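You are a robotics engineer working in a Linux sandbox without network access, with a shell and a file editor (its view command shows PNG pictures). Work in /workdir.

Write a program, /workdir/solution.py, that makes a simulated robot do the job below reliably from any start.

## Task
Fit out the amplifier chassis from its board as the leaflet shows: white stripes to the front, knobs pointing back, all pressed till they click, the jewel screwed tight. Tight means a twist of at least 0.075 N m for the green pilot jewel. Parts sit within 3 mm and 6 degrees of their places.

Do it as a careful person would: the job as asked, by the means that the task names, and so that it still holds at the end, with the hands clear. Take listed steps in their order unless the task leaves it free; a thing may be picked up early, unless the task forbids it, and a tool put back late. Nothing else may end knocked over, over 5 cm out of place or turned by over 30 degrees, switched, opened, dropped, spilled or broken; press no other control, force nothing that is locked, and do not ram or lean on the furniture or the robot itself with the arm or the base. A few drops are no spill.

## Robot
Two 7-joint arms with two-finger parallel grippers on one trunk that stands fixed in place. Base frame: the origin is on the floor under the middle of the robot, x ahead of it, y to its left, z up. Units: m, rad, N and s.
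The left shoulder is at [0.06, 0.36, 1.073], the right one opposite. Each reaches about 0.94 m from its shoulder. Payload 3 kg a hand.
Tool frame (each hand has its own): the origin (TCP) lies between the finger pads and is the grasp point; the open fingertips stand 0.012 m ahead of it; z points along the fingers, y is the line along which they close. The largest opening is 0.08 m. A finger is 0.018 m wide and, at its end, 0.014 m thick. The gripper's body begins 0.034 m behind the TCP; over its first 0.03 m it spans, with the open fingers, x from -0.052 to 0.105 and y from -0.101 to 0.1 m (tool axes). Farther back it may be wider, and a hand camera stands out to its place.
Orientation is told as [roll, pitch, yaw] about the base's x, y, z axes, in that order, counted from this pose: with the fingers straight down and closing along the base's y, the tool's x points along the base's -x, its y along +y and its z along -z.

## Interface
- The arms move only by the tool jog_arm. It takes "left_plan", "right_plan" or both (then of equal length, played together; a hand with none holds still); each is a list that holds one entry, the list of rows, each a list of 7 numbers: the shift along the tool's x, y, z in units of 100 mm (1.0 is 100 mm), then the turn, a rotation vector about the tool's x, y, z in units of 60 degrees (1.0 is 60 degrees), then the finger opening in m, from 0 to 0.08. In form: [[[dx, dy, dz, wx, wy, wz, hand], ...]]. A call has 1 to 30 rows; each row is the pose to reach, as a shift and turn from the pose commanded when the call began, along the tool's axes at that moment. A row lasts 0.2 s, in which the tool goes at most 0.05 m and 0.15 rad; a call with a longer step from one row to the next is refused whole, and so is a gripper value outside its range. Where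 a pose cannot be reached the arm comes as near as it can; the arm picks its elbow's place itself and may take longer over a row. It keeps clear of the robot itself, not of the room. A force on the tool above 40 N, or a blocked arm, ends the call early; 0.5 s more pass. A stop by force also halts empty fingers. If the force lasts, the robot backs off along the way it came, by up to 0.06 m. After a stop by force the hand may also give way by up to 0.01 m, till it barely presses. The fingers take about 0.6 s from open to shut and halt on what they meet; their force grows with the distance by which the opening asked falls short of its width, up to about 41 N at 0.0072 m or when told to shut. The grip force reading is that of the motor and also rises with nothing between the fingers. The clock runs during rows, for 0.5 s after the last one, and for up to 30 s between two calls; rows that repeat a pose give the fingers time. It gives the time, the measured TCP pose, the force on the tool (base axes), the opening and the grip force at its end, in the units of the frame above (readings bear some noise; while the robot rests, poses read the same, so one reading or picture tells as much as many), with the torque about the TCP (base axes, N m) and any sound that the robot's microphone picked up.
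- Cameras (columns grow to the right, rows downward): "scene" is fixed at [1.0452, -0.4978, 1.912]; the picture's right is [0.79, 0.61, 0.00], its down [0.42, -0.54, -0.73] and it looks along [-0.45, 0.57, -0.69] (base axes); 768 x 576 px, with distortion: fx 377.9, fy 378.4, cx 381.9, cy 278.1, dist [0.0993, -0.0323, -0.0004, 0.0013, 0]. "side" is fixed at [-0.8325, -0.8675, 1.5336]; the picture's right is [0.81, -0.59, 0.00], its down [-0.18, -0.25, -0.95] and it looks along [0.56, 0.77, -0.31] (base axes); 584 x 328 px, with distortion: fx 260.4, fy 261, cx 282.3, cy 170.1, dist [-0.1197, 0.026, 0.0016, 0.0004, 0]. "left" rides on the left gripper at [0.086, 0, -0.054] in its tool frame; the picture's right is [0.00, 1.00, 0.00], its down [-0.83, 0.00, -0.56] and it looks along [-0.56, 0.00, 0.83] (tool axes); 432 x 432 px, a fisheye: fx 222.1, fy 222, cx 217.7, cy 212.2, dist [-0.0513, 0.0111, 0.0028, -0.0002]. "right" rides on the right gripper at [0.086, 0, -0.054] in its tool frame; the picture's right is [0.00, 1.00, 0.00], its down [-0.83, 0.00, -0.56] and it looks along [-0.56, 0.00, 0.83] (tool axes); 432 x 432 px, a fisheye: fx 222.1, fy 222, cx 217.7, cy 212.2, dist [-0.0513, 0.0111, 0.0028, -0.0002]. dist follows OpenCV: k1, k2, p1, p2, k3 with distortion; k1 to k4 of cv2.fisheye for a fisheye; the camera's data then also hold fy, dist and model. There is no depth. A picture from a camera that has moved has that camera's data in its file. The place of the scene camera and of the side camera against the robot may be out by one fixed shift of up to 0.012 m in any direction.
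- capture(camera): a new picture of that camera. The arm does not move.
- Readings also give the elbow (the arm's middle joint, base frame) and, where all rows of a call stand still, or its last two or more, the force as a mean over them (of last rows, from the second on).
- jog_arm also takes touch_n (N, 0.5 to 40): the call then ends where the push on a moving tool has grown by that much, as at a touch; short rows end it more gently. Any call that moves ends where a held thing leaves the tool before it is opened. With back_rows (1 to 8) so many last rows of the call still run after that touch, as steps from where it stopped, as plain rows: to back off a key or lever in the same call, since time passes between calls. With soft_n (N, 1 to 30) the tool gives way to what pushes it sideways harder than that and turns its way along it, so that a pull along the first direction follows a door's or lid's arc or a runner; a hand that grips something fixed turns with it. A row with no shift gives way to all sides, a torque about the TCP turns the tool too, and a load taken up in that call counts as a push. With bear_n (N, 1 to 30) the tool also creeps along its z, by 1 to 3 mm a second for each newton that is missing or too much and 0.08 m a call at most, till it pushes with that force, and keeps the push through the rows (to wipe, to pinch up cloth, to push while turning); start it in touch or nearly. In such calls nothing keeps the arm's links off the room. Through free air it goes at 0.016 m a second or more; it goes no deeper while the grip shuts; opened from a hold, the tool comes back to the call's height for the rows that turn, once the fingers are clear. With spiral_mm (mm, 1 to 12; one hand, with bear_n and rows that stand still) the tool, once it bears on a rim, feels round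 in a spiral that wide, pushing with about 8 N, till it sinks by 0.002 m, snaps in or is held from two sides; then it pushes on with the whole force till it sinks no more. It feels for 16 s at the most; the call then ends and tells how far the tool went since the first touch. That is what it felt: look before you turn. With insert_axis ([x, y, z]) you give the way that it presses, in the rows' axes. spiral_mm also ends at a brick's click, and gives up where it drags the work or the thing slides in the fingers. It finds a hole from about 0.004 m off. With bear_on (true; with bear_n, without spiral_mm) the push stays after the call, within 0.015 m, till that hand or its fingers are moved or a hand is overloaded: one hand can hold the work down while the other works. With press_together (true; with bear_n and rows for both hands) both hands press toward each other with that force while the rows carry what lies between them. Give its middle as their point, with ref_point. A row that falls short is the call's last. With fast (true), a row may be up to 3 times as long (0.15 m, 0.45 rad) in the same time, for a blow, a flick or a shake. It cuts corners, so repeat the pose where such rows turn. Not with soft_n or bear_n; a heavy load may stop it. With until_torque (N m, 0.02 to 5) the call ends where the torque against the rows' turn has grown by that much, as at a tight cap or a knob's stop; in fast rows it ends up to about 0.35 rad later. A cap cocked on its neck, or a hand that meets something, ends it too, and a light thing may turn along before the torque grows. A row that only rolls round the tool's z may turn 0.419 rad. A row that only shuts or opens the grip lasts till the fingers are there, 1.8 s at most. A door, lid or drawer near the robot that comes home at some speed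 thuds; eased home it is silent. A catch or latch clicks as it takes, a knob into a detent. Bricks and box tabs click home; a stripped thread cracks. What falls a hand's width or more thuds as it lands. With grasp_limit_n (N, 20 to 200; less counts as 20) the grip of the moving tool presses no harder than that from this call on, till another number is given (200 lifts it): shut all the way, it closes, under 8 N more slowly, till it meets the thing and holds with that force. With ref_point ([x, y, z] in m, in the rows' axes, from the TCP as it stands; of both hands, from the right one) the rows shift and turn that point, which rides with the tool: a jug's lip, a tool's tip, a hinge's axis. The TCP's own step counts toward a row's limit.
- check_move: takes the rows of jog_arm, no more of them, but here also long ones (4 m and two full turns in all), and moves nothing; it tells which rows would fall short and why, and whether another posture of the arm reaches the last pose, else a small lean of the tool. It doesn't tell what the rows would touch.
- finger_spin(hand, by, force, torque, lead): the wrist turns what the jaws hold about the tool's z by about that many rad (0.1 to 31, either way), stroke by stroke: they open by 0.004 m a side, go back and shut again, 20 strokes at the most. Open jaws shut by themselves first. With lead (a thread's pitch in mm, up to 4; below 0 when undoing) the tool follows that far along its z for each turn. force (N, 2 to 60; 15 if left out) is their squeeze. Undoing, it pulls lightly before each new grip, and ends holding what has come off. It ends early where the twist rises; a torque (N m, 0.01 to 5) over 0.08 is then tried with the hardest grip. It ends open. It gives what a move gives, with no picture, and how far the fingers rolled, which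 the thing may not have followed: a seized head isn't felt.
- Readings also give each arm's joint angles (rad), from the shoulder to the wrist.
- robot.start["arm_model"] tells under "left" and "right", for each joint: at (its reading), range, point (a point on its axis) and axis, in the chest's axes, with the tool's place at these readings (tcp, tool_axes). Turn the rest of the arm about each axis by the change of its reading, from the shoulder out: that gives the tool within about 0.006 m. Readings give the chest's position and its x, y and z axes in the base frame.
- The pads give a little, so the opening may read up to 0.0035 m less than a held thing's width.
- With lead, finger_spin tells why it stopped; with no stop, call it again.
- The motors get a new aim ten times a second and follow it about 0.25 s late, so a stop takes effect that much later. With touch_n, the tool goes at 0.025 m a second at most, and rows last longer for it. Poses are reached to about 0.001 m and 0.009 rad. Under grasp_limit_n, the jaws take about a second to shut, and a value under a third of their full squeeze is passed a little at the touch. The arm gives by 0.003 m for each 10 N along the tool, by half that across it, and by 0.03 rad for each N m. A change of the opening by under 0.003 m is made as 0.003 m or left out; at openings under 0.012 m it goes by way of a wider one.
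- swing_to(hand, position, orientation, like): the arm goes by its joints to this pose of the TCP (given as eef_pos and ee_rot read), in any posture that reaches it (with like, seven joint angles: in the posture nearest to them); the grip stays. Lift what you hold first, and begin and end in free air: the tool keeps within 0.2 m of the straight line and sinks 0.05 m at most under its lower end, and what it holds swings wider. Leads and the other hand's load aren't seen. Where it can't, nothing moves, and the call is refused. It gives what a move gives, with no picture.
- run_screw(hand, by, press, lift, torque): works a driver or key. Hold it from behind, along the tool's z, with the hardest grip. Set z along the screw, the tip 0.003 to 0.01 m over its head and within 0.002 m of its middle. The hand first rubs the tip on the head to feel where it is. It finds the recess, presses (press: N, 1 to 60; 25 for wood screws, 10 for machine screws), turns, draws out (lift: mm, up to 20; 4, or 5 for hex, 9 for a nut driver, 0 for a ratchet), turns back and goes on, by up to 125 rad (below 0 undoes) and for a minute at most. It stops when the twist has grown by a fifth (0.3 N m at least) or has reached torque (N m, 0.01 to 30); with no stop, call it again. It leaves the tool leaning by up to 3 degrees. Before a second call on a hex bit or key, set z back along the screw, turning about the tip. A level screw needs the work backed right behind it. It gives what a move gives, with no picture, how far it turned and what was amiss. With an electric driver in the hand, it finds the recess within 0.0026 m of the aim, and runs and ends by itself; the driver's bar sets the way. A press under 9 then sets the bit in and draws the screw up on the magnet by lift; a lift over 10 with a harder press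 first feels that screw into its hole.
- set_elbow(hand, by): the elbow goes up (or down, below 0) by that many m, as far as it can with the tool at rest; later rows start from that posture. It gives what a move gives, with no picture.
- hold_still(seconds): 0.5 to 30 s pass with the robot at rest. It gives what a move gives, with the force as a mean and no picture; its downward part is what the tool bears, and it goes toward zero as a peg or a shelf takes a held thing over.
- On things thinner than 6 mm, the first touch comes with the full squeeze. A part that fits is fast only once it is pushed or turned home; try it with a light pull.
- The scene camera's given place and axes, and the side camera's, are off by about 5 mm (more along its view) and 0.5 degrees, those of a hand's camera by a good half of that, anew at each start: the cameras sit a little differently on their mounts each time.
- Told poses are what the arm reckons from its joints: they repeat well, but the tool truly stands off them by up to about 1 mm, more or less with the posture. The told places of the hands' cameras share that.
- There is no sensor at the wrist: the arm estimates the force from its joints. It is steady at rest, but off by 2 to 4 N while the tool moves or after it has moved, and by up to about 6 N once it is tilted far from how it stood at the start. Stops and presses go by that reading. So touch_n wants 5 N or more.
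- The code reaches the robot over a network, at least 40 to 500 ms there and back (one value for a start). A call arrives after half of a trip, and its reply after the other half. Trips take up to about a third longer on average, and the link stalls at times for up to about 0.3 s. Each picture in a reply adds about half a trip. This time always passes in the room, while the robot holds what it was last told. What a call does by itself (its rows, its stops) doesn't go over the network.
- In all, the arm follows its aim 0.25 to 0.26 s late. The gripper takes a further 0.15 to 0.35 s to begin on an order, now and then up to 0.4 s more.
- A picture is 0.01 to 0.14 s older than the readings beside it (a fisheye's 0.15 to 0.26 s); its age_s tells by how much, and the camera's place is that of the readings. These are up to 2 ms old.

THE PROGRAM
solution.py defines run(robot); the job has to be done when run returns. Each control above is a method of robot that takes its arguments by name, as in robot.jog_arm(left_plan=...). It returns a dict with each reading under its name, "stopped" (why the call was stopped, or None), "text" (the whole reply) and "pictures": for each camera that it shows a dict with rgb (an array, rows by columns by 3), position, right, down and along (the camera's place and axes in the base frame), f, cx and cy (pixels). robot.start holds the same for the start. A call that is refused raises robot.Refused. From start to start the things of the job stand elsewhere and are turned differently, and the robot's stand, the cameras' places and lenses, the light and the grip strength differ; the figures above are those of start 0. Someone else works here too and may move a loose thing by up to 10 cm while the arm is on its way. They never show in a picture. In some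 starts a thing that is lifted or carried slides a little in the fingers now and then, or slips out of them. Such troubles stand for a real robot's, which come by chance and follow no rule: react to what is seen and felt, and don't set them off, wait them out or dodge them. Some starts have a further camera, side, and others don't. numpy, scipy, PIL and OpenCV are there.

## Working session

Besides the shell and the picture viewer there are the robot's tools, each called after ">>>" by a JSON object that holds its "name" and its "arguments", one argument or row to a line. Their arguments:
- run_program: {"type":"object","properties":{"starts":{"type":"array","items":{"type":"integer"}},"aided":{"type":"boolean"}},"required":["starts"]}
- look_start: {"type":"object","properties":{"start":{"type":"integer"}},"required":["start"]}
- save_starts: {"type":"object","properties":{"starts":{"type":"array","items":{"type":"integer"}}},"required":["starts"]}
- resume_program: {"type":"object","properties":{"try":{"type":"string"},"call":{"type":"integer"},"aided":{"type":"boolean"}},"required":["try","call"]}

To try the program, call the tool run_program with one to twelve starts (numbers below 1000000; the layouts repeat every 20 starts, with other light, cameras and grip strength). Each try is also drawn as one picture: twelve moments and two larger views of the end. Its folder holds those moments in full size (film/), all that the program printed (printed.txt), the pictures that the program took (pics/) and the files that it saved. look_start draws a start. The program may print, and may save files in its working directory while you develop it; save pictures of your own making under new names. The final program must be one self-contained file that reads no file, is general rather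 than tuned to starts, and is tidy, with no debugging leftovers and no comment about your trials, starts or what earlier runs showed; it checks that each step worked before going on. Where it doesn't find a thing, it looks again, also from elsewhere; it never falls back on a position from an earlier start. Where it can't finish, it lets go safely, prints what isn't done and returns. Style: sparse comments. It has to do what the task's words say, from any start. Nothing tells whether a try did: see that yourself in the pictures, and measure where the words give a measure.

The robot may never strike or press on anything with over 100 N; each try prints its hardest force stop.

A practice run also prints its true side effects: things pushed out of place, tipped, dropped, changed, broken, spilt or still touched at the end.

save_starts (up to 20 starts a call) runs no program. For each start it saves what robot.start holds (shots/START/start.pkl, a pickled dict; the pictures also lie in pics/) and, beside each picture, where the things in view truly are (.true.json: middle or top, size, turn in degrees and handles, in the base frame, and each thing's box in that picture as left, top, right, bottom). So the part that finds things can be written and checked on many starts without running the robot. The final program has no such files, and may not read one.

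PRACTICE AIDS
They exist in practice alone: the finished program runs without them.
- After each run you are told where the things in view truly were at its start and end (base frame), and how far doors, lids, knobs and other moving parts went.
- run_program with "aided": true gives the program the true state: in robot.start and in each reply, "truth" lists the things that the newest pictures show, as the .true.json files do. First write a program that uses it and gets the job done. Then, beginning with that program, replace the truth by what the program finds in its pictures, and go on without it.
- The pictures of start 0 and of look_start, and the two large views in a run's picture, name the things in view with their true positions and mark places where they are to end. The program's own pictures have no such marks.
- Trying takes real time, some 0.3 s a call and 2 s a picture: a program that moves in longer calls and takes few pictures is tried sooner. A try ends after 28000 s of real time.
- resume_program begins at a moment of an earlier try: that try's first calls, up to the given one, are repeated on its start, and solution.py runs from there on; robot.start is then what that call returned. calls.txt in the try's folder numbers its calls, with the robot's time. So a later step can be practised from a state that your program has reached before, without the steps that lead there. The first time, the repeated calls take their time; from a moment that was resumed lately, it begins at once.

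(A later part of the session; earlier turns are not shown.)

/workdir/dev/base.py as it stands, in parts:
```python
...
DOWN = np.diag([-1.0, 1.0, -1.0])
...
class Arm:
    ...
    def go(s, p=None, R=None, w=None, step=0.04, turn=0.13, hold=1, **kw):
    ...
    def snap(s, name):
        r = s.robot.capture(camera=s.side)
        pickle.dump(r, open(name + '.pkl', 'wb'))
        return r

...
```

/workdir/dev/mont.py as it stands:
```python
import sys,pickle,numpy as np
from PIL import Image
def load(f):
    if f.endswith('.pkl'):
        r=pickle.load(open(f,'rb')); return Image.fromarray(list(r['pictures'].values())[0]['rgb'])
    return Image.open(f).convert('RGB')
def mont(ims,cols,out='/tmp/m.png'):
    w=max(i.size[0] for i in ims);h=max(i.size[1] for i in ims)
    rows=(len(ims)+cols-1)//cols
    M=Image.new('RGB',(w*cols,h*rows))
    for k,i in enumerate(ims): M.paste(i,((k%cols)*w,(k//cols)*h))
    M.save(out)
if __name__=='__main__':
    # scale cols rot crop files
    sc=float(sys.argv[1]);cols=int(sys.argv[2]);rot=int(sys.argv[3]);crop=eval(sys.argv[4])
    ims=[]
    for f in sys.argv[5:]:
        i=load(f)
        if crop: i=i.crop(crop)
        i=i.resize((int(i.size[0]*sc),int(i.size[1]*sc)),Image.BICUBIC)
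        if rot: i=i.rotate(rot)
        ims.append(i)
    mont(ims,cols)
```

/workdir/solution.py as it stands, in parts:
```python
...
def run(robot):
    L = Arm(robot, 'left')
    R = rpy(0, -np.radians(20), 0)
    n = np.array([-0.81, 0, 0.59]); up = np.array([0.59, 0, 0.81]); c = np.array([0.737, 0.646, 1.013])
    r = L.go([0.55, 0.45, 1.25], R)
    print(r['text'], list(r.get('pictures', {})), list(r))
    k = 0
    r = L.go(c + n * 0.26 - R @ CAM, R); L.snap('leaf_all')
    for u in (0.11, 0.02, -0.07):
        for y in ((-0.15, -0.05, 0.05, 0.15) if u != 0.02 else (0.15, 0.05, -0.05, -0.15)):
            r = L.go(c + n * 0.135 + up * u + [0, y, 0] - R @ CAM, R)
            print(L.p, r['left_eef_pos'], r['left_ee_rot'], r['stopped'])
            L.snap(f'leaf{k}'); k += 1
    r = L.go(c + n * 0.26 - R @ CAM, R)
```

View /tmp/m.png

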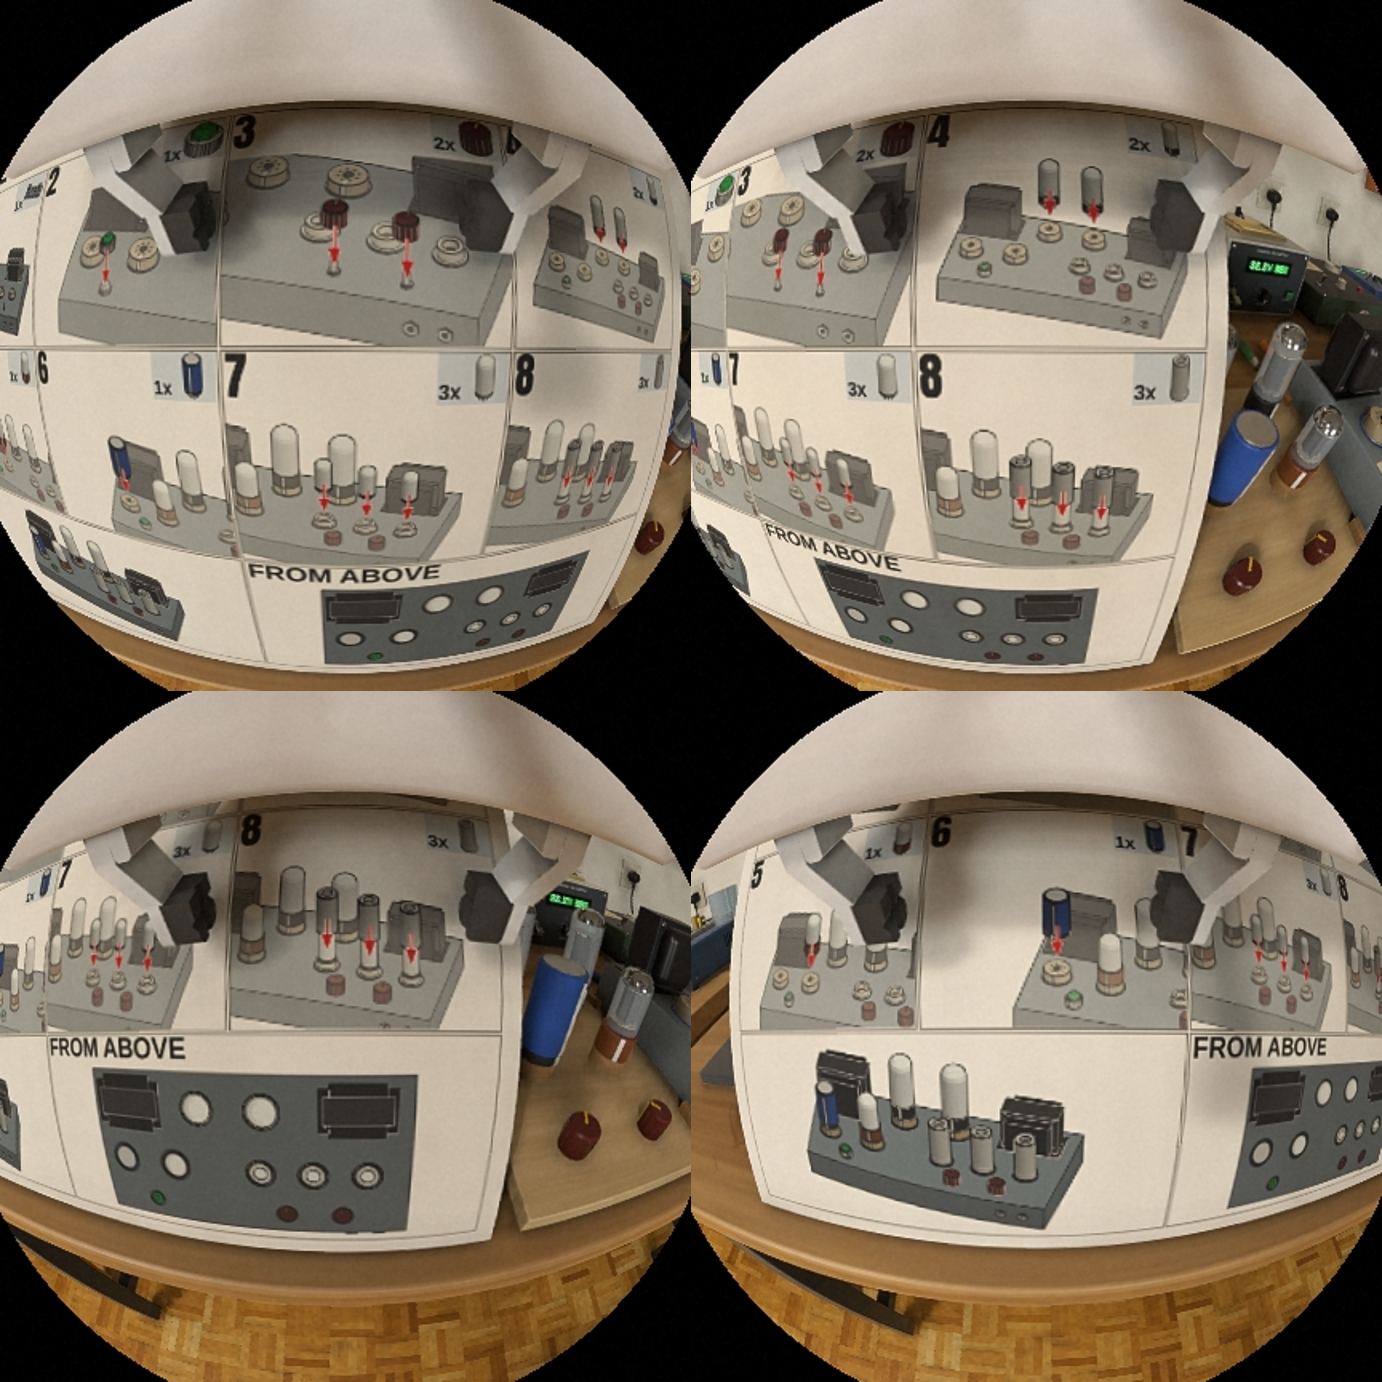

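```bash
cd /workdir; cat dev/base.py > solution.py; cat >> solution.py <<'E'

def run(robot):
    L = Arm(robot, 'left'); Rr = Arm(robot, 'right')
    Rr.go([0.6, -0.35, 1.2], DOWN)
    k = 0
    for p in [(0.70,0.3275,1.08),(0.76,0.3275,1.04),(0.68,0.3275,1.0),(0.66,0.3275,0.95),(0.66,0.3275,1.06),(0.76,0.19,1.06),(0.82,0.10,1.06),(0.76,0.05,1.06),(0.76,-0.04,1.06),(0.71,-0.04,1.06),(0.71,-0.04,1.0),(0.71,0.06,1.0),(0.71,0.16,1.0),(0.71,0.16,1.06)]:
        r = L.go(p, DOWN, hold=2); r = L.snap(f'l{k}'); k += 1
        print(p, r['left_eef_pos'], r['left_ee_rot'], r['left_wrist_force'])
    for t in r['truth']: print(t)
    L.go([0.6, 0.35, 1.2], DOWN)
    k = 0
    for p in [(0.72,-0.227,1.08),(0.80,-0.227,1.0),(0.72,-0.227,1.0),(0.67,-0.227,0.95),(0.67,-0.227,1.06),(0.76,-0.04,1.06),(0.76,0.05,1.06),(0.72,0.16,1.06)]:
        r = Rr.go(p, DOWN, hold=2); r = Rr.snap(f'r{k}'); k += 1
        print(p, r['right_eef_pos'], r['right_ee_rot'], r['right_wrist_force'])
E
```

```text
(no output)
```

>>> {"name": "run_program", "arguments": {
  "starts": [0],
  "aided": true
}}

```text
start 0: the program crashed; ended at 5 s after 3 calls; force stops 0; side effects: none; picture: runs/003_start0/film.png
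truly, at the start (base frame, m): blue filter can middle [0.75, 0.365, 0.934], turned -65.0 degrees; brown-based rectifier valve middle [0.75, 0.29, 0.937], turned -120.0 degrees; tall power valve middle [0.825, 0.29, 0.947], turned -75.0 degrees; tall power valve middle [0.825, 0.365, 0.947], turned -110.0 degrees; small preamp valve middle [0.825, -0.172, 0.924], turned -90.0 degrees; small preamp valve middle [0.825, -0.227, 0.924], turned -90.0 degrees; small preamp valve middle [0.825, -0.282, 0.924], turned -90.0 degrees; valve shield middle [0.75, -0.172, 0.926], turned -90.0 degrees; valve shield middle [0.75, -0.227, 0.926], turned -90.0 degrees; valve shield middle [0.75, -0.282, 0.926], turned -90.0 degrees; oxblood pointer knob middle [0.68, 0.29, 0.904], turned -50.0 degrees; oxblood pointer knob middle [0.68, 0.365, 0.904], turned -115.0 degrees; green pilot jewel middle [0.68, -0.225, 0.903], turned -90.0 degrees; amplifier chassis middle [0.763, 0.05, 0.954], turned -90.0 degrees; amplifier kit board middle [0.755, 0.05, 0.894], turned -90.0 degrees; amplifier leaflet middle [0.737, 0.646, 1.013], turned -91.0 degrees
truly, at the end (base frame, m): blue filter can middle [0.75, 0.365, 0.934], turned -65.0 degrees; brown-based rectifier valve middle [0.75, 0.29, 0.937], turned -120.0 degrees; tall power valve middle [0.825, 0.29, 0.947], turned -75.0 degrees; tall power valve middle [0.825, 0.365, 0.947], turned -110.0 degrees; small preamp valve middle [0.825, -0.172, 0.924], turned -90.0 degrees; small preamp valve middle [0.825, -0.227, 0.924], turned -90.0 degrees; small preamp valve middle [0.825, -0.282, 0.924], turned -90.0 degrees; valve shield middle [0.75, -0.172, 0.926], turned -90.0 degrees; valve shield middle [0.75, -0.227, 0.926], turned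 -90.0 degrees; valve shield middle [0.75, -0.282, 0.926], turned -90.0 degrees; oxblood pointer knob middle [0.68, 0.29, 0.904], turned -50.0 degrees; oxblood pointer knob middle [0.68, 0.365, 0.904], turned -115.0 degrees; green pilot jewel middle [0.68, -0.225, 0.903], turned -90.0 degrees; amplifier chassis middle [0.763, 0.05, 0.954], turned -90.0 degrees; rechargeable cell middle [0.935, 0.23, 0.887], turned 180.0 degrees; cell tester test button middle [0.985, 0.313, 0.909], slid to -0.0 (shut 0.0, open 0.004)
truly, parts that move: flux cleaner spray trigger turns from 0 (shut) to 20 (open) degrees: -0 at the start, -0 to -0 on the way, -0 at the end; cell tester test button slides from 0 (shut) to 4 (open) mm: -0 at the start, -0 to -0 on the way, -0 at the end
Traceback (most recent call last):
  File "solution.py", line 54, in run
    print(p, r['left_eef_pos'], r['left_ee_rot'], r['left_wrist_force'])
             ~^^^^^^^^^^^^^^^^
KeyError: 'left_eef_pos'
```

```bash
cd /workdir; python3 - <<'E'
import pickle
r=pickle.load(open('runs/003_start0/l0.pkl','rb')); print(list(r), r['text']); print({k:v for k,v in r['pictures']['left'].items() if k!='rgb'})
s=open('dev/base.py').read()
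s=s.replace("        pickle.dump(r, open","        r = {**s.last, **r}\n        pickle.dump(r, open")
old=open('dev/base.py').read()
sol=open('solution.py').read().replace(old,s)
open('dev/base.py','w').write(s); open('solution.py','w').write(sol)
E
```

```text
['stopped', 'text', 'taken', 'truth', 'pictures'] taken
{'position': array([0.613 , 0.3278, 1.1345]), 'right': array([-4.0e-04,  1.0e+00,  1.1e-03]), 'down': array([ 8.266e-01, -3.000e-04,  5.627e-01]), 'along': array([ 0.5627,  0.0012, -0.8266]), 'f': 222.1, 'cx': 217.7, 'cy': 212.2, 'fy': 222.0, 'dist': array([-0.0513,  0.0111,  0.0028, -0.0002]), 'model': 'fisheye', 'age_s': 0.227}
```

>>> {"name": "run_program", "arguments": {
  "starts": [0],
  "aided": true
}}

```text
start 0: the program ran to its end; ended at 60 s after 46 calls; force stops 0; side effects: none; picture: runs/004_start0/film.png
truly, at the start (base frame, m): blue filter can middle [0.75, 0.365, 0.934], turned -65.0 degrees; brown-based rectifier valve middle [0.75, 0.29, 0.937], turned -120.0 degrees; tall power valve middle [0.825, 0.29, 0.947], turned -75.0 degrees; tall power valve middle [0.825, 0.365, 0.947], turned -110.0 degrees; small preamp valve middle [0.825, -0.172, 0.924], turned -90.0 degrees; small preamp valve middle [0.825, -0.227, 0.924], turned -90.0 degrees; small preamp valve middle [0.825, -0.282, 0.924], turned -90.0 degrees; valve shield middle [0.75, -0.172, 0.926], turned -90.0 degrees; valve shield middle [0.75, -0.227, 0.926], turned -90.0 degrees; valve shield middle [0.75, -0.282, 0.926], turned -90.0 degrees; oxblood pointer knob middle [0.68, 0.29, 0.904], turned -50.0 degrees; oxblood pointer knob middle [0.68, 0.365, 0.904], turned -115.0 degrees; green pilot jewel middle [0.68, -0.225, 0.903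], turned -90.0 degrees; amplifier chassis middle [0.763, 0.05, 0.954], turned -90.0 degrees; amplifier kit board middle [0.755, 0.05, 0.894], turned -90.0 degrees; amplifier leaflet middle [0.737, 0.646, 1.013], turned -91.0 degrees
truly, at the end (base frame, m): blue filter can middle [0.75, 0.365, 0.934], turned -65.0 degrees; brown-based rectifier valve middle [0.75, 0.29, 0.937], turned -120.0 degrees; tall power valve middle [0.825, 0.29, 0.947], turned -75.0 degrees; tall power valve middle [0.825, 0.365, 0.947], turned -110.0 degrees; small preamp valve middle [0.825, -0.172, 0.924], turned -90.0 degrees; small preamp valve middle [0.825, -0.227, 0.924], turned -90.0 degrees; small preamp valve middle [0.825, -0.282, 0.924], turned -90.0 degrees; valve shield middle [0.75, -0.172, 0.926], turned -90.0 degrees; valve shield middle [0.75, -0.227, 0.926], turned -90.0 degrees; valve shield middle [0.75, -0.282, 0.926], turned -90.0 degrees; oxblood pointer knob middle [0.68, 0.29, 0.904], turned -50.0 degrees; oxblood pointer knob middle [0.68, 0.365, 0.904], turned -115.0 degrees; green pilot jewel middle [0.68, -0.225, 0.903], turned -90.0 degrees; amplifier chassis middle [0.763, 0.05, 0.954], turned -90.0 degrees; amplifier kit board middle [0.755, 0.05, 0.894], turned -90.0 degrees; amplifier valve middle [0.94, 0.0, 0.921], turned 180.0 degrees
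truly, parts that move: flux cleaner spray trigger turns from 0 (shut) to 20 (open) degrees: -0 at the start, -0 to -0 on the way, -0 at the end; cell tester test button slides from 0 (shut) to 4 (open) mm: -0 at the start, -0 to -0 on the way, -0 at the end; tester bay spring contact slides from 0 (shut) to 5 (open) mm: -0 at the start, -0 to -0 on the way, -0 at the end
ze': [0.033, 0.032, 0.1], 'yaw': -110.0, 'tilt': 0, 'foot_top_z': [0.896, 0.997]}
{'name': 'small preamp valve', 'centre': [0.825, -0.172, 0.924], 'size': [0.021, 0.021, 0.052], 'yaw': -90.0, 'tilt': 0, 'foot_top_z': [0.897, 0.95]}
{'name': 'small preamp valve', 'centre': [0.825, -0.227, 0.924], 'size': [0.021, 0.021, 0.052], 'yaw': -90.0, 'tilt': 0, 'foot_top_z': [0.897, 0.95]}
{'name': 'small preamp valve', 'centre': [0.825, -0.282, 0.924], 'size': [0.021, 0.021, 0.052], 'yaw': -90.0, 'tilt': 0, 'foot_top_z': [0.897, 0.95]}
{'name': 'valve shield', 'centre': [0.75, -0.172, 0.926], 'size': [0.028, 0.028, 0.062], 'yaw': -90.0, 'tilt': 0, 'foot_top_z': [0.895, 0.957]}
{'name': 'valve shield', 'centre': [0.75, -0.227, 0.926], 'size': [0.028, 0.028, 0.062], 'yaw': -90.0, 'tilt': 0, 'foot_top_z': [0.895, 0.957]}
{'name': 'valve shield', 'centre': [0.75, -0.282, 0.926], 'size': [0.028, 0.028, 0.062], 'yaw': -90.0, 'tilt': 0, 'foot_top_z': [0.895, 0.957]}
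{'name': 'oxblood pointer knob', 'centre': [0.68, 0.29, 0.904], 'size': [0.022, 0.022, 0.018], 'yaw': -50.0, 'tilt': 0, 'foot_top_z': [0.895, 0.913]}
{'name': 'oxblood pointer knob', 'centre': [0.68, 0.365, 0.904], 'size': [0.022, 0.022, 0.018], 'yaw': -115.0, 'tilt': 0, 'foot_top_z': [0.895, 0.913]}
{'name': 'green pilot jewel', 'centre': [0.68, -0.225, 0.903], 'size': [0.021, 0.021, 0.017], 'yaw': -90.0, 'tilt': 0, 'foot_top_z': [0.895, 0.912]}
{'name': 'amplifier chassis', 'centre': [0.763, 0.05, 0.954], 'size': [0.36, 0.18, 0.118], 'yaw': -90.0, 'tilt': 0, 'foot_top_z': [0.895, 1.013]}
{'name': 'amplifier kit board', 'centre': [0.755, 0.05, 0.894], 'size': [0.72, 0.23, 0.029], 'yaw': -90.0, 'tilt': 0, 'foot_top_z': [0.88, 0.909]}
{'name': 'rechargeable cell', 'centre': [0.935, 0.19, 0.887], 'size': [0.05, 0.014, 0.013], 'yaw': -176.0, 'tilt': 0, 'foot_top_z': [0.88, 0.893]}
(0.72, -0.227, 1.08) [0.7199, -0.2267, 1.0799] [0.0, -0.002, 0.0] [0.0, 0.3, -1.2]
(0.8, -0.227, 1.0) [0.7994, -0.2262, 1.0] [0.0, -0.002, 0.0] [0.0, 0.4, -0.2]
(0.72, -0.227, 1.0) [0.72, -0.2271, 1.0002] [0.0, -0.002, 0.0] [1.1, 0.2, 0.4]
(0.67, -0.227, 0.95) [0.6694, -0.2268, 0.9503] [0.0, -0.002, 0.0] [0.4, 0.0, 0.3]
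(0.67, -0.227, 1.06) [0.6697, -0.2263, 1.0606] [0.0, -0.002, 0.0] [-0.6, -0.2, 0.3]
(0.76, -0.04, 1.06) [0.7597, -0.0399, 1.0596] [0.0, -0.002, 0.0] [-0.7, 0.7, 0.0]
(0.76, 0.05, 1.06) [0.7588, -0.0112, 1.0587] [0.0, 0.0, 0.0] [0.1, 0.1, 0.5]
(0.72, 0.16, 1.06) [0.7502, 0.0062, 1.0592] [0.0, -0.002, 0.0] [-0.7, 0.9, 0.3]
```

```bash
cd /workdir; R=runs/004_start0; head -c 1300 $R/printed.txt; python3 dev/mont.py 2 2 180 "(30,20,402,330)" $R/l1.pkl $R/l2.pkl $R/l3.pkl $R/l5.pkl; cp /tmp/m.png /tmp/m1.png;  python3 dev/mont.py 2 2 180 "(30,20,402,330)" $R/l6.pkl $R/l10.pkl $R/l11.pkl $R/l12.pkl
```

```text
(0.7, 0.3275, 1.08) [0.7002, 0.3275, 1.0798] [0.0, 0.0, 0.0] [-0.3, 0.9, -0.1]
(0.76, 0.3275, 1.04) [0.7594, 0.3275, 1.0394] [0.0, 0.0, 0.0] [0.2, 0.0, -1.2]
(0.68, 0.3275, 1.0) [0.6798, 0.327, 0.9993] [0.0, 0.0, 0.0] [0.4, 0.0, 0.4]
(0.66, 0.3275, 0.95) [0.6597, 0.327, 0.9498] [0.0, 0.0, 0.0] [0.1, -0.2, 0.3]
(0.66, 0.3275, 1.06) [0.66, 0.3273, 1.0602] [0.0, 0.0, 0.0] [-0.3, -0.5, -0.6]
(0.76, 0.19, 1.06) [0.7598, 0.1901, 1.0597] [0.0, 0.0, 0.0] [0.3, 0.7, -0.8]
(0.82, 0.1, 1.06) [0.8037, 0.1241, 1.0595] [0.0, 0.0, 0.0] [0.5, 1.5, 0.5]
(0.76, 0.05, 1.06) [0.7436, 0.074, 1.0601] [0.0, 0.0, 0.0] [0.3, -0.7, 0.8]
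(0.76, -0.04, 1.06) [0.7441, -0.0159, 1.0594] [0.0, 0.0, 0.0] [0.9, 1.3, 0.7]
(0.71, -0.04, 1.06) [0.6932, -0.0156, 1.0592] [0.0, 0.0, 0.0] [-0.1, -0.7, 0.4]
(0.71, -0.04, 1.0) [0.6935, -0.0162, 0.9999] [0.0, 0.0, 0.0] [0.6, -0.3, 1.0]
(0.71, 0.06, 1.0) [0.6936, 0.084, 0.9999] [0.0, 0.0, 0.0] [0.0, 1.0, 0.4]
(0.71, 0.16, 1.0) [0.6938, 0.184, 0.9995] [0.0, 0.0, 0.0] [1.0, 0.9, -1.5]
(0.71, 0.16, 1.06) [0.6937, 0.1841, 1.0593] [0.0, 0.0, 0.0] [1.3, 0.1, -0.8]
{'name': 'blue filter can', 'centre': [0.75, 0.365, 0.934], 'size': [0.034, 0.033, 0.076], 'yaw': -65.0, 'tilt': 0, 'foot_top_z': [0.896, 0.972]}
{'name': 'brown-based rectifier valve', 'centre': [0.75, 0.29, 0.937], 's
```

View /tmp/m1.png

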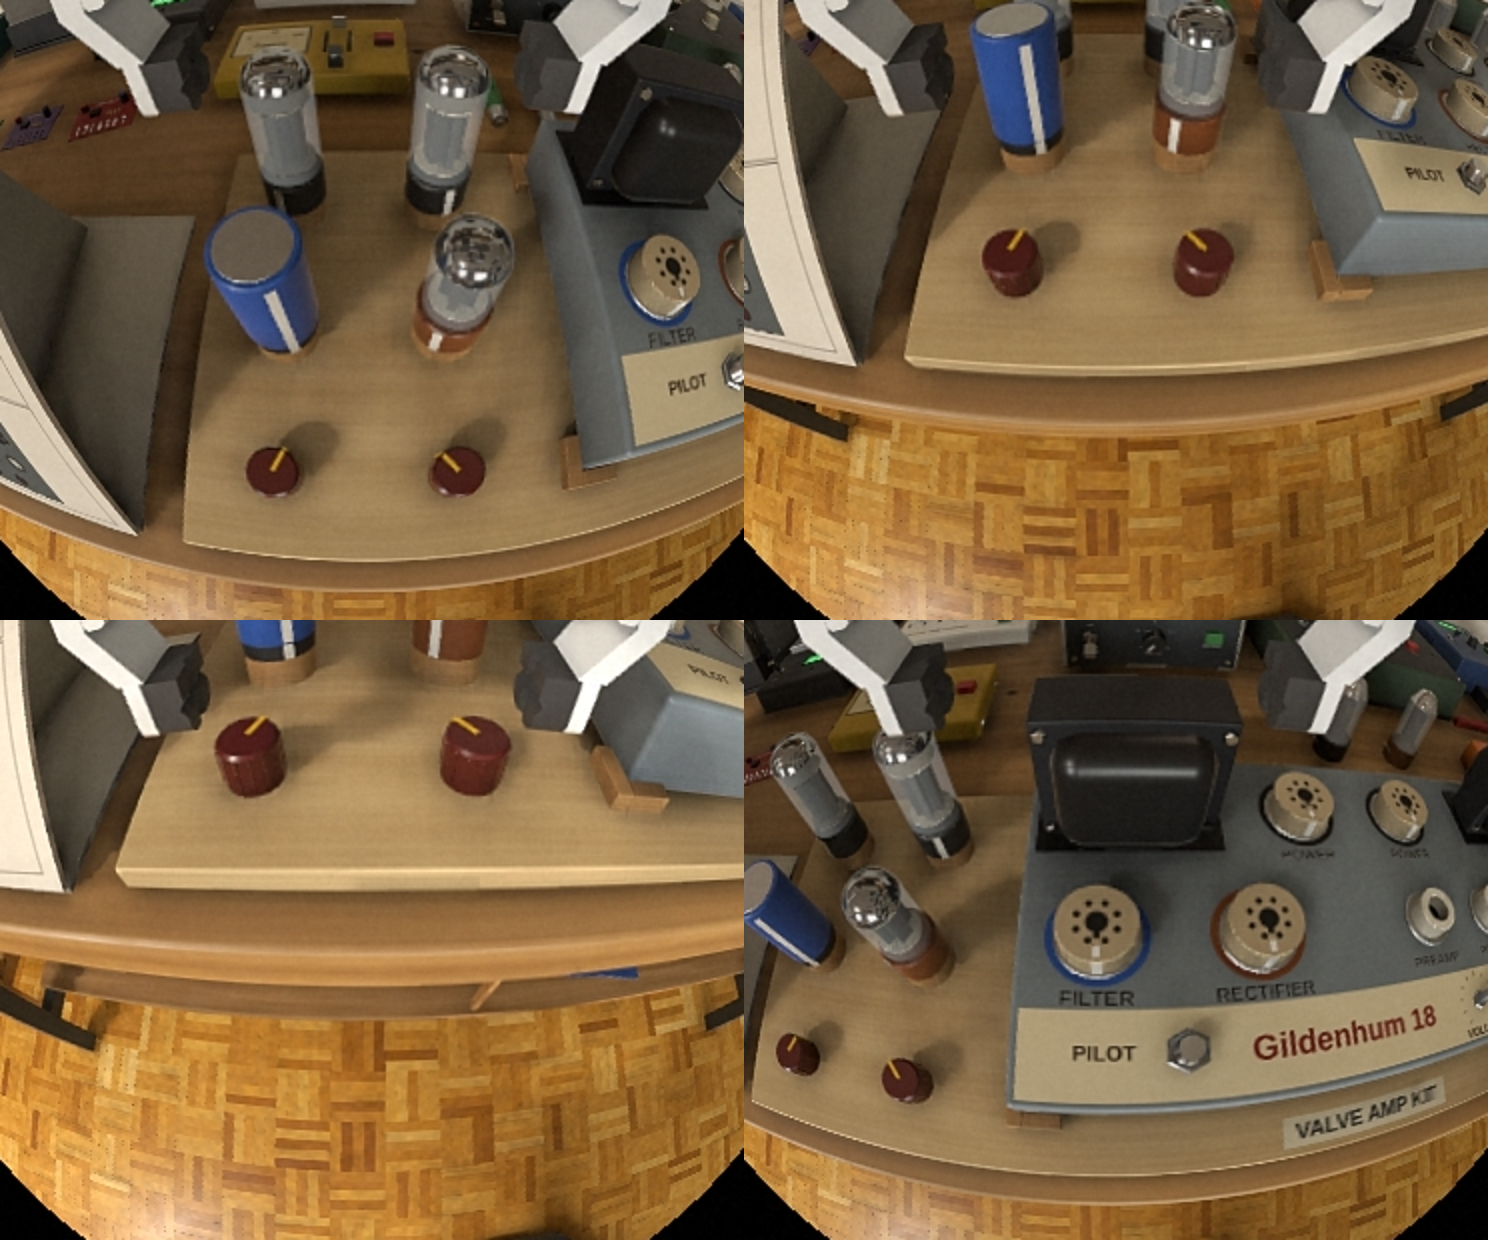

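View /tmp/m.png

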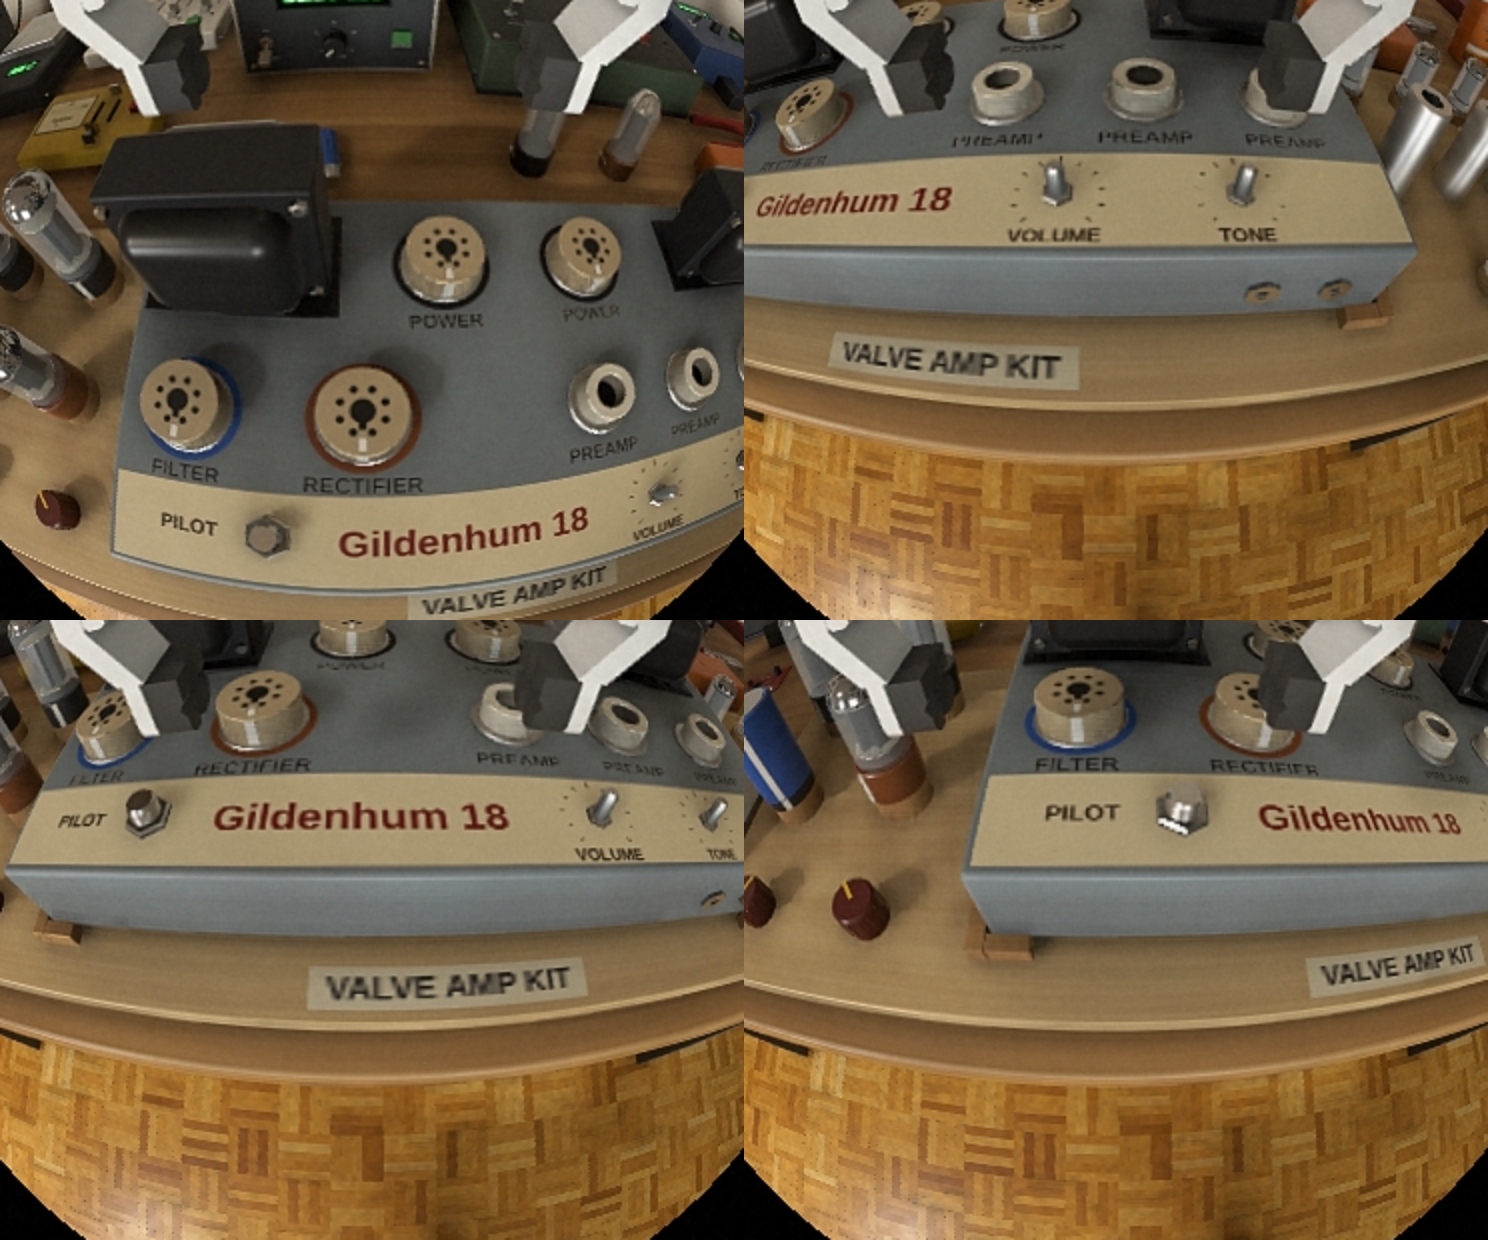

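```bash
cd /workdir; R=runs/004_start0; python3 dev/mont.py 2 2 180 "(30,20,402,330)" $R/r1.pkl $R/r2.pkl $R/r3.pkl $R/r5.pkl
```

```text
(no output)
```

View /tmp/m.png

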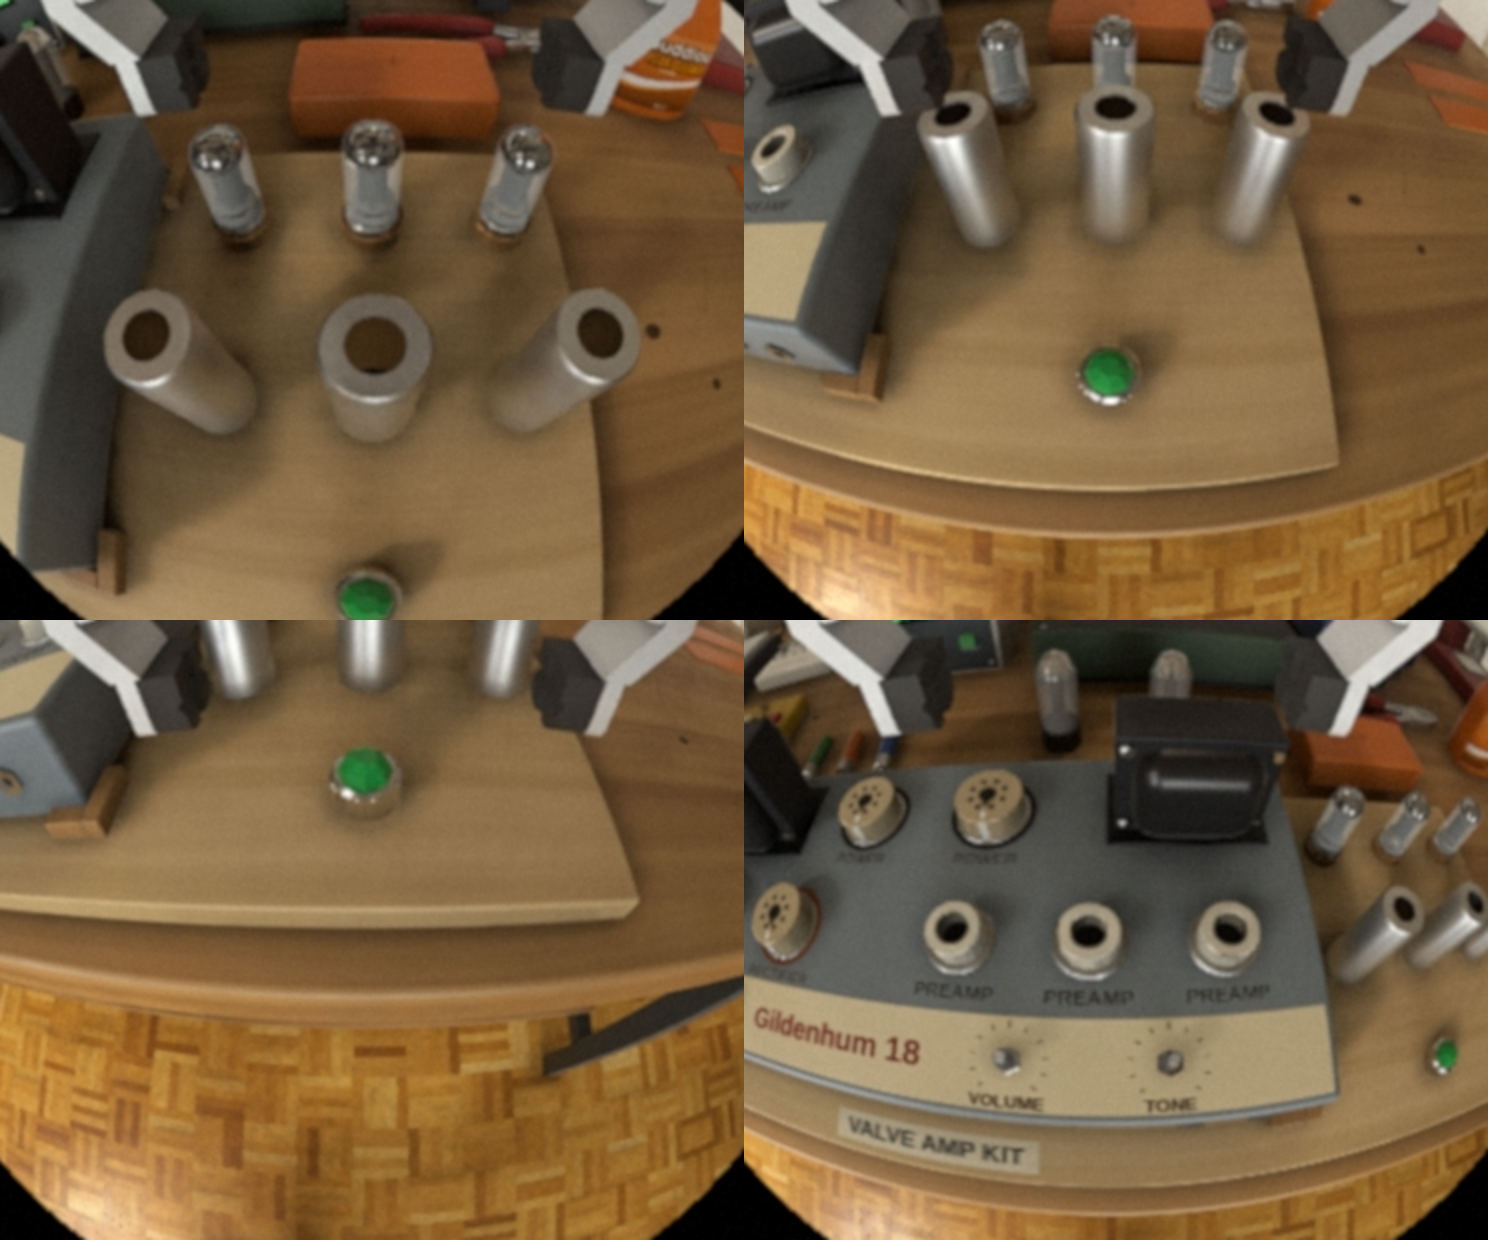

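```bash
cd /workdir; cat > dev/geo.py <<'E'
import pickle, numpy as np, cv2
from scipy.spatial.transform import Rotation as Rot
from PIL import Image
DOWN = np.diag([-1.0, 1.0, -1.0])
def rpy(r=0, p=0, y=0):
    return Rot.from_euler('xyz', [r, p, y]).as_matrix() @ DOWN
class View:
    def __init__(s, pic):
        s.pic = pic; s.rgb = pic['rgb']
        s.c = np.array(pic['position'], float)
        A = np.array([pic['right'], pic['down'], pic['along']], float)
        u, _, vt = np.linalg.svd(A); s.A = u @ vt
        s.f = np.array([pic['f'], pic.get('fy', pic['f'])]); s.o = np.array([pic['cx'], pic['cy']])
        s.k = np.array(pic['dist']); s.fish = pic['model'] == 'fisheye'
    def proj(s, P):
        q = (np.asarray(P, float) - s.c) @ s.A.T
        if s.fish:
            r = np.hypot(q[..., 0], q[..., 1]) + 1e-12
            t = np.arctan2(r, q[..., 2]); t2 = t * t; k = s.k
            d = t * (1 + t2 * (k[0] + t2 * (k[1] + t2 * (k[2] + t2 * k[3]))))
            return q[..., :2] * (d / r)[..., None] * s.f + s.o
        x, y = q[..., 0] / q[..., 2], q[..., 1] / q[..., 2]; r2 = x * x + y * y; k = s.k
        g = 1 + r2 * (k[0] + r2 * (k[1] + r2 * k[4]))
        return np.stack([x * g + 2 * k[2] * x * y + k[3] * (r2 + 2 * x * x), y * g + k[2] * (r2 + 2 * y * y) + 2 * k[3] * x * y], -1) * s.f + s.o
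    def ray(s, uv):
        m = (np.asarray(uv, float) - s.o) / s.f
        d = np.linalg.norm(m, axis=-1) + 1e-12; t = d.copy(); k = s.k
        for _ in range(8):
            t2 = t * t; t = d / (1 + t2 * (k[0] + t2 * (k[1] + t2 * (k[2] + t2 * k[3]))))
        q = np.concatenate([m * (np.sin(t) / d)[..., None], np.cos(t)[..., None]], -1)
        return q @ s.A
    def ortho(s, x0, x1, y0, y1, z, res=0.0005):
        xs = np.arange(x1, x0, -res); ys = np.arange(y1, y0, -res)
        X, Y = np.meshgrid(xs, ys, indexing='ij')
        uv = s.proj(np.stack([X, Y, np.full_like(X, z)], -1)).astype(np.float32)
        return cv2.remap(s.rgb, uv[..., 0], uv[..., 1], cv2.INTER_CUBIC)
def load(f):
    r = pickle.load(open(f, 'rb'))
    side = list(r['pictures'])[0]
    v = View(r['pictures'][side]); v.r = r
    if side + '_eef_pos' in r:
        v.p = np.array(r[side + '_eef_pos']); v.R = rpy(*r[side + '_ee_rot'])
    return v
E
cat > /tmp/t.py <<'E'
import sys; sys.path.insert(0,'dev')
from geo import *
for n in ['l0','l1','l5','l6','l10','r0','r1','r5']:
    v=load(f'runs/004_start0/{n}.pkl')
    print(n,(v.R.T@(v.c-v.p)).round(4), (v.A@v.R).round(4).tolist())
ims=[]
for n in ['l6','l7','r5']:
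    v=load(f'runs/004_start0/{n}.pkl'); ims.append(v.ortho(0.66,0.87,-0.15,0.25,0.945,0.0004))
Image.fromarray(np.vstack(ims)).save('/tmp/m.png')
E
python3 /tmp/t.py
```

```text
l0 [ 0.0872  0.0003 -0.0547] [[0.0004, 1.0, -0.0011], [-0.8266, -0.0003, -0.5627], [-0.5627, 0.0012, 0.8266]]
l1 [ 0.087   0.0004 -0.0547] [[0.0007, 1.0, -0.001], [-0.8267, 0.0, -0.5627], [-0.5627, 0.0012, 0.8267]]
l5 [ 0.0868  0.0002 -0.0544] [[0.0006, 1.0, -0.0008], [-0.8268, 0.0001, -0.5625], [-0.5625, 0.001, 0.8268]]
l6 [ 0.0871  0.0003 -0.0549] [[0.0005, 1.0, -0.0008], [-0.8268, -0.0, -0.5624], [-0.5624, 0.001, 0.8268]]
l10 [ 0.087   0.0004 -0.0548] [[0.0006, 1.0, -0.0009], [-0.8268, -0.0, -0.5624], [-0.5624, 0.0011, 0.8268]]
r0 [ 0.0865  0.0001 -0.054 ] [[0.0004, 1.0, -0.0008], [-0.8272, -0.0001, -0.5619], [-0.5619, 0.0009, 0.8272]]
r1 [ 0.0864 -0.0005 -0.0539] [[0.0003, 1.0, -0.0012], [-0.827, -0.0004, -0.5622], [-0.5622, 0.0011, 0.827]]
r5 [ 0.0861  0.     -0.0543] [[-0.0001, 1.0, -0.0011], [-0.827, -0.0007, -0.5623], [-0.5623, 0.0008, 0.827]]
```

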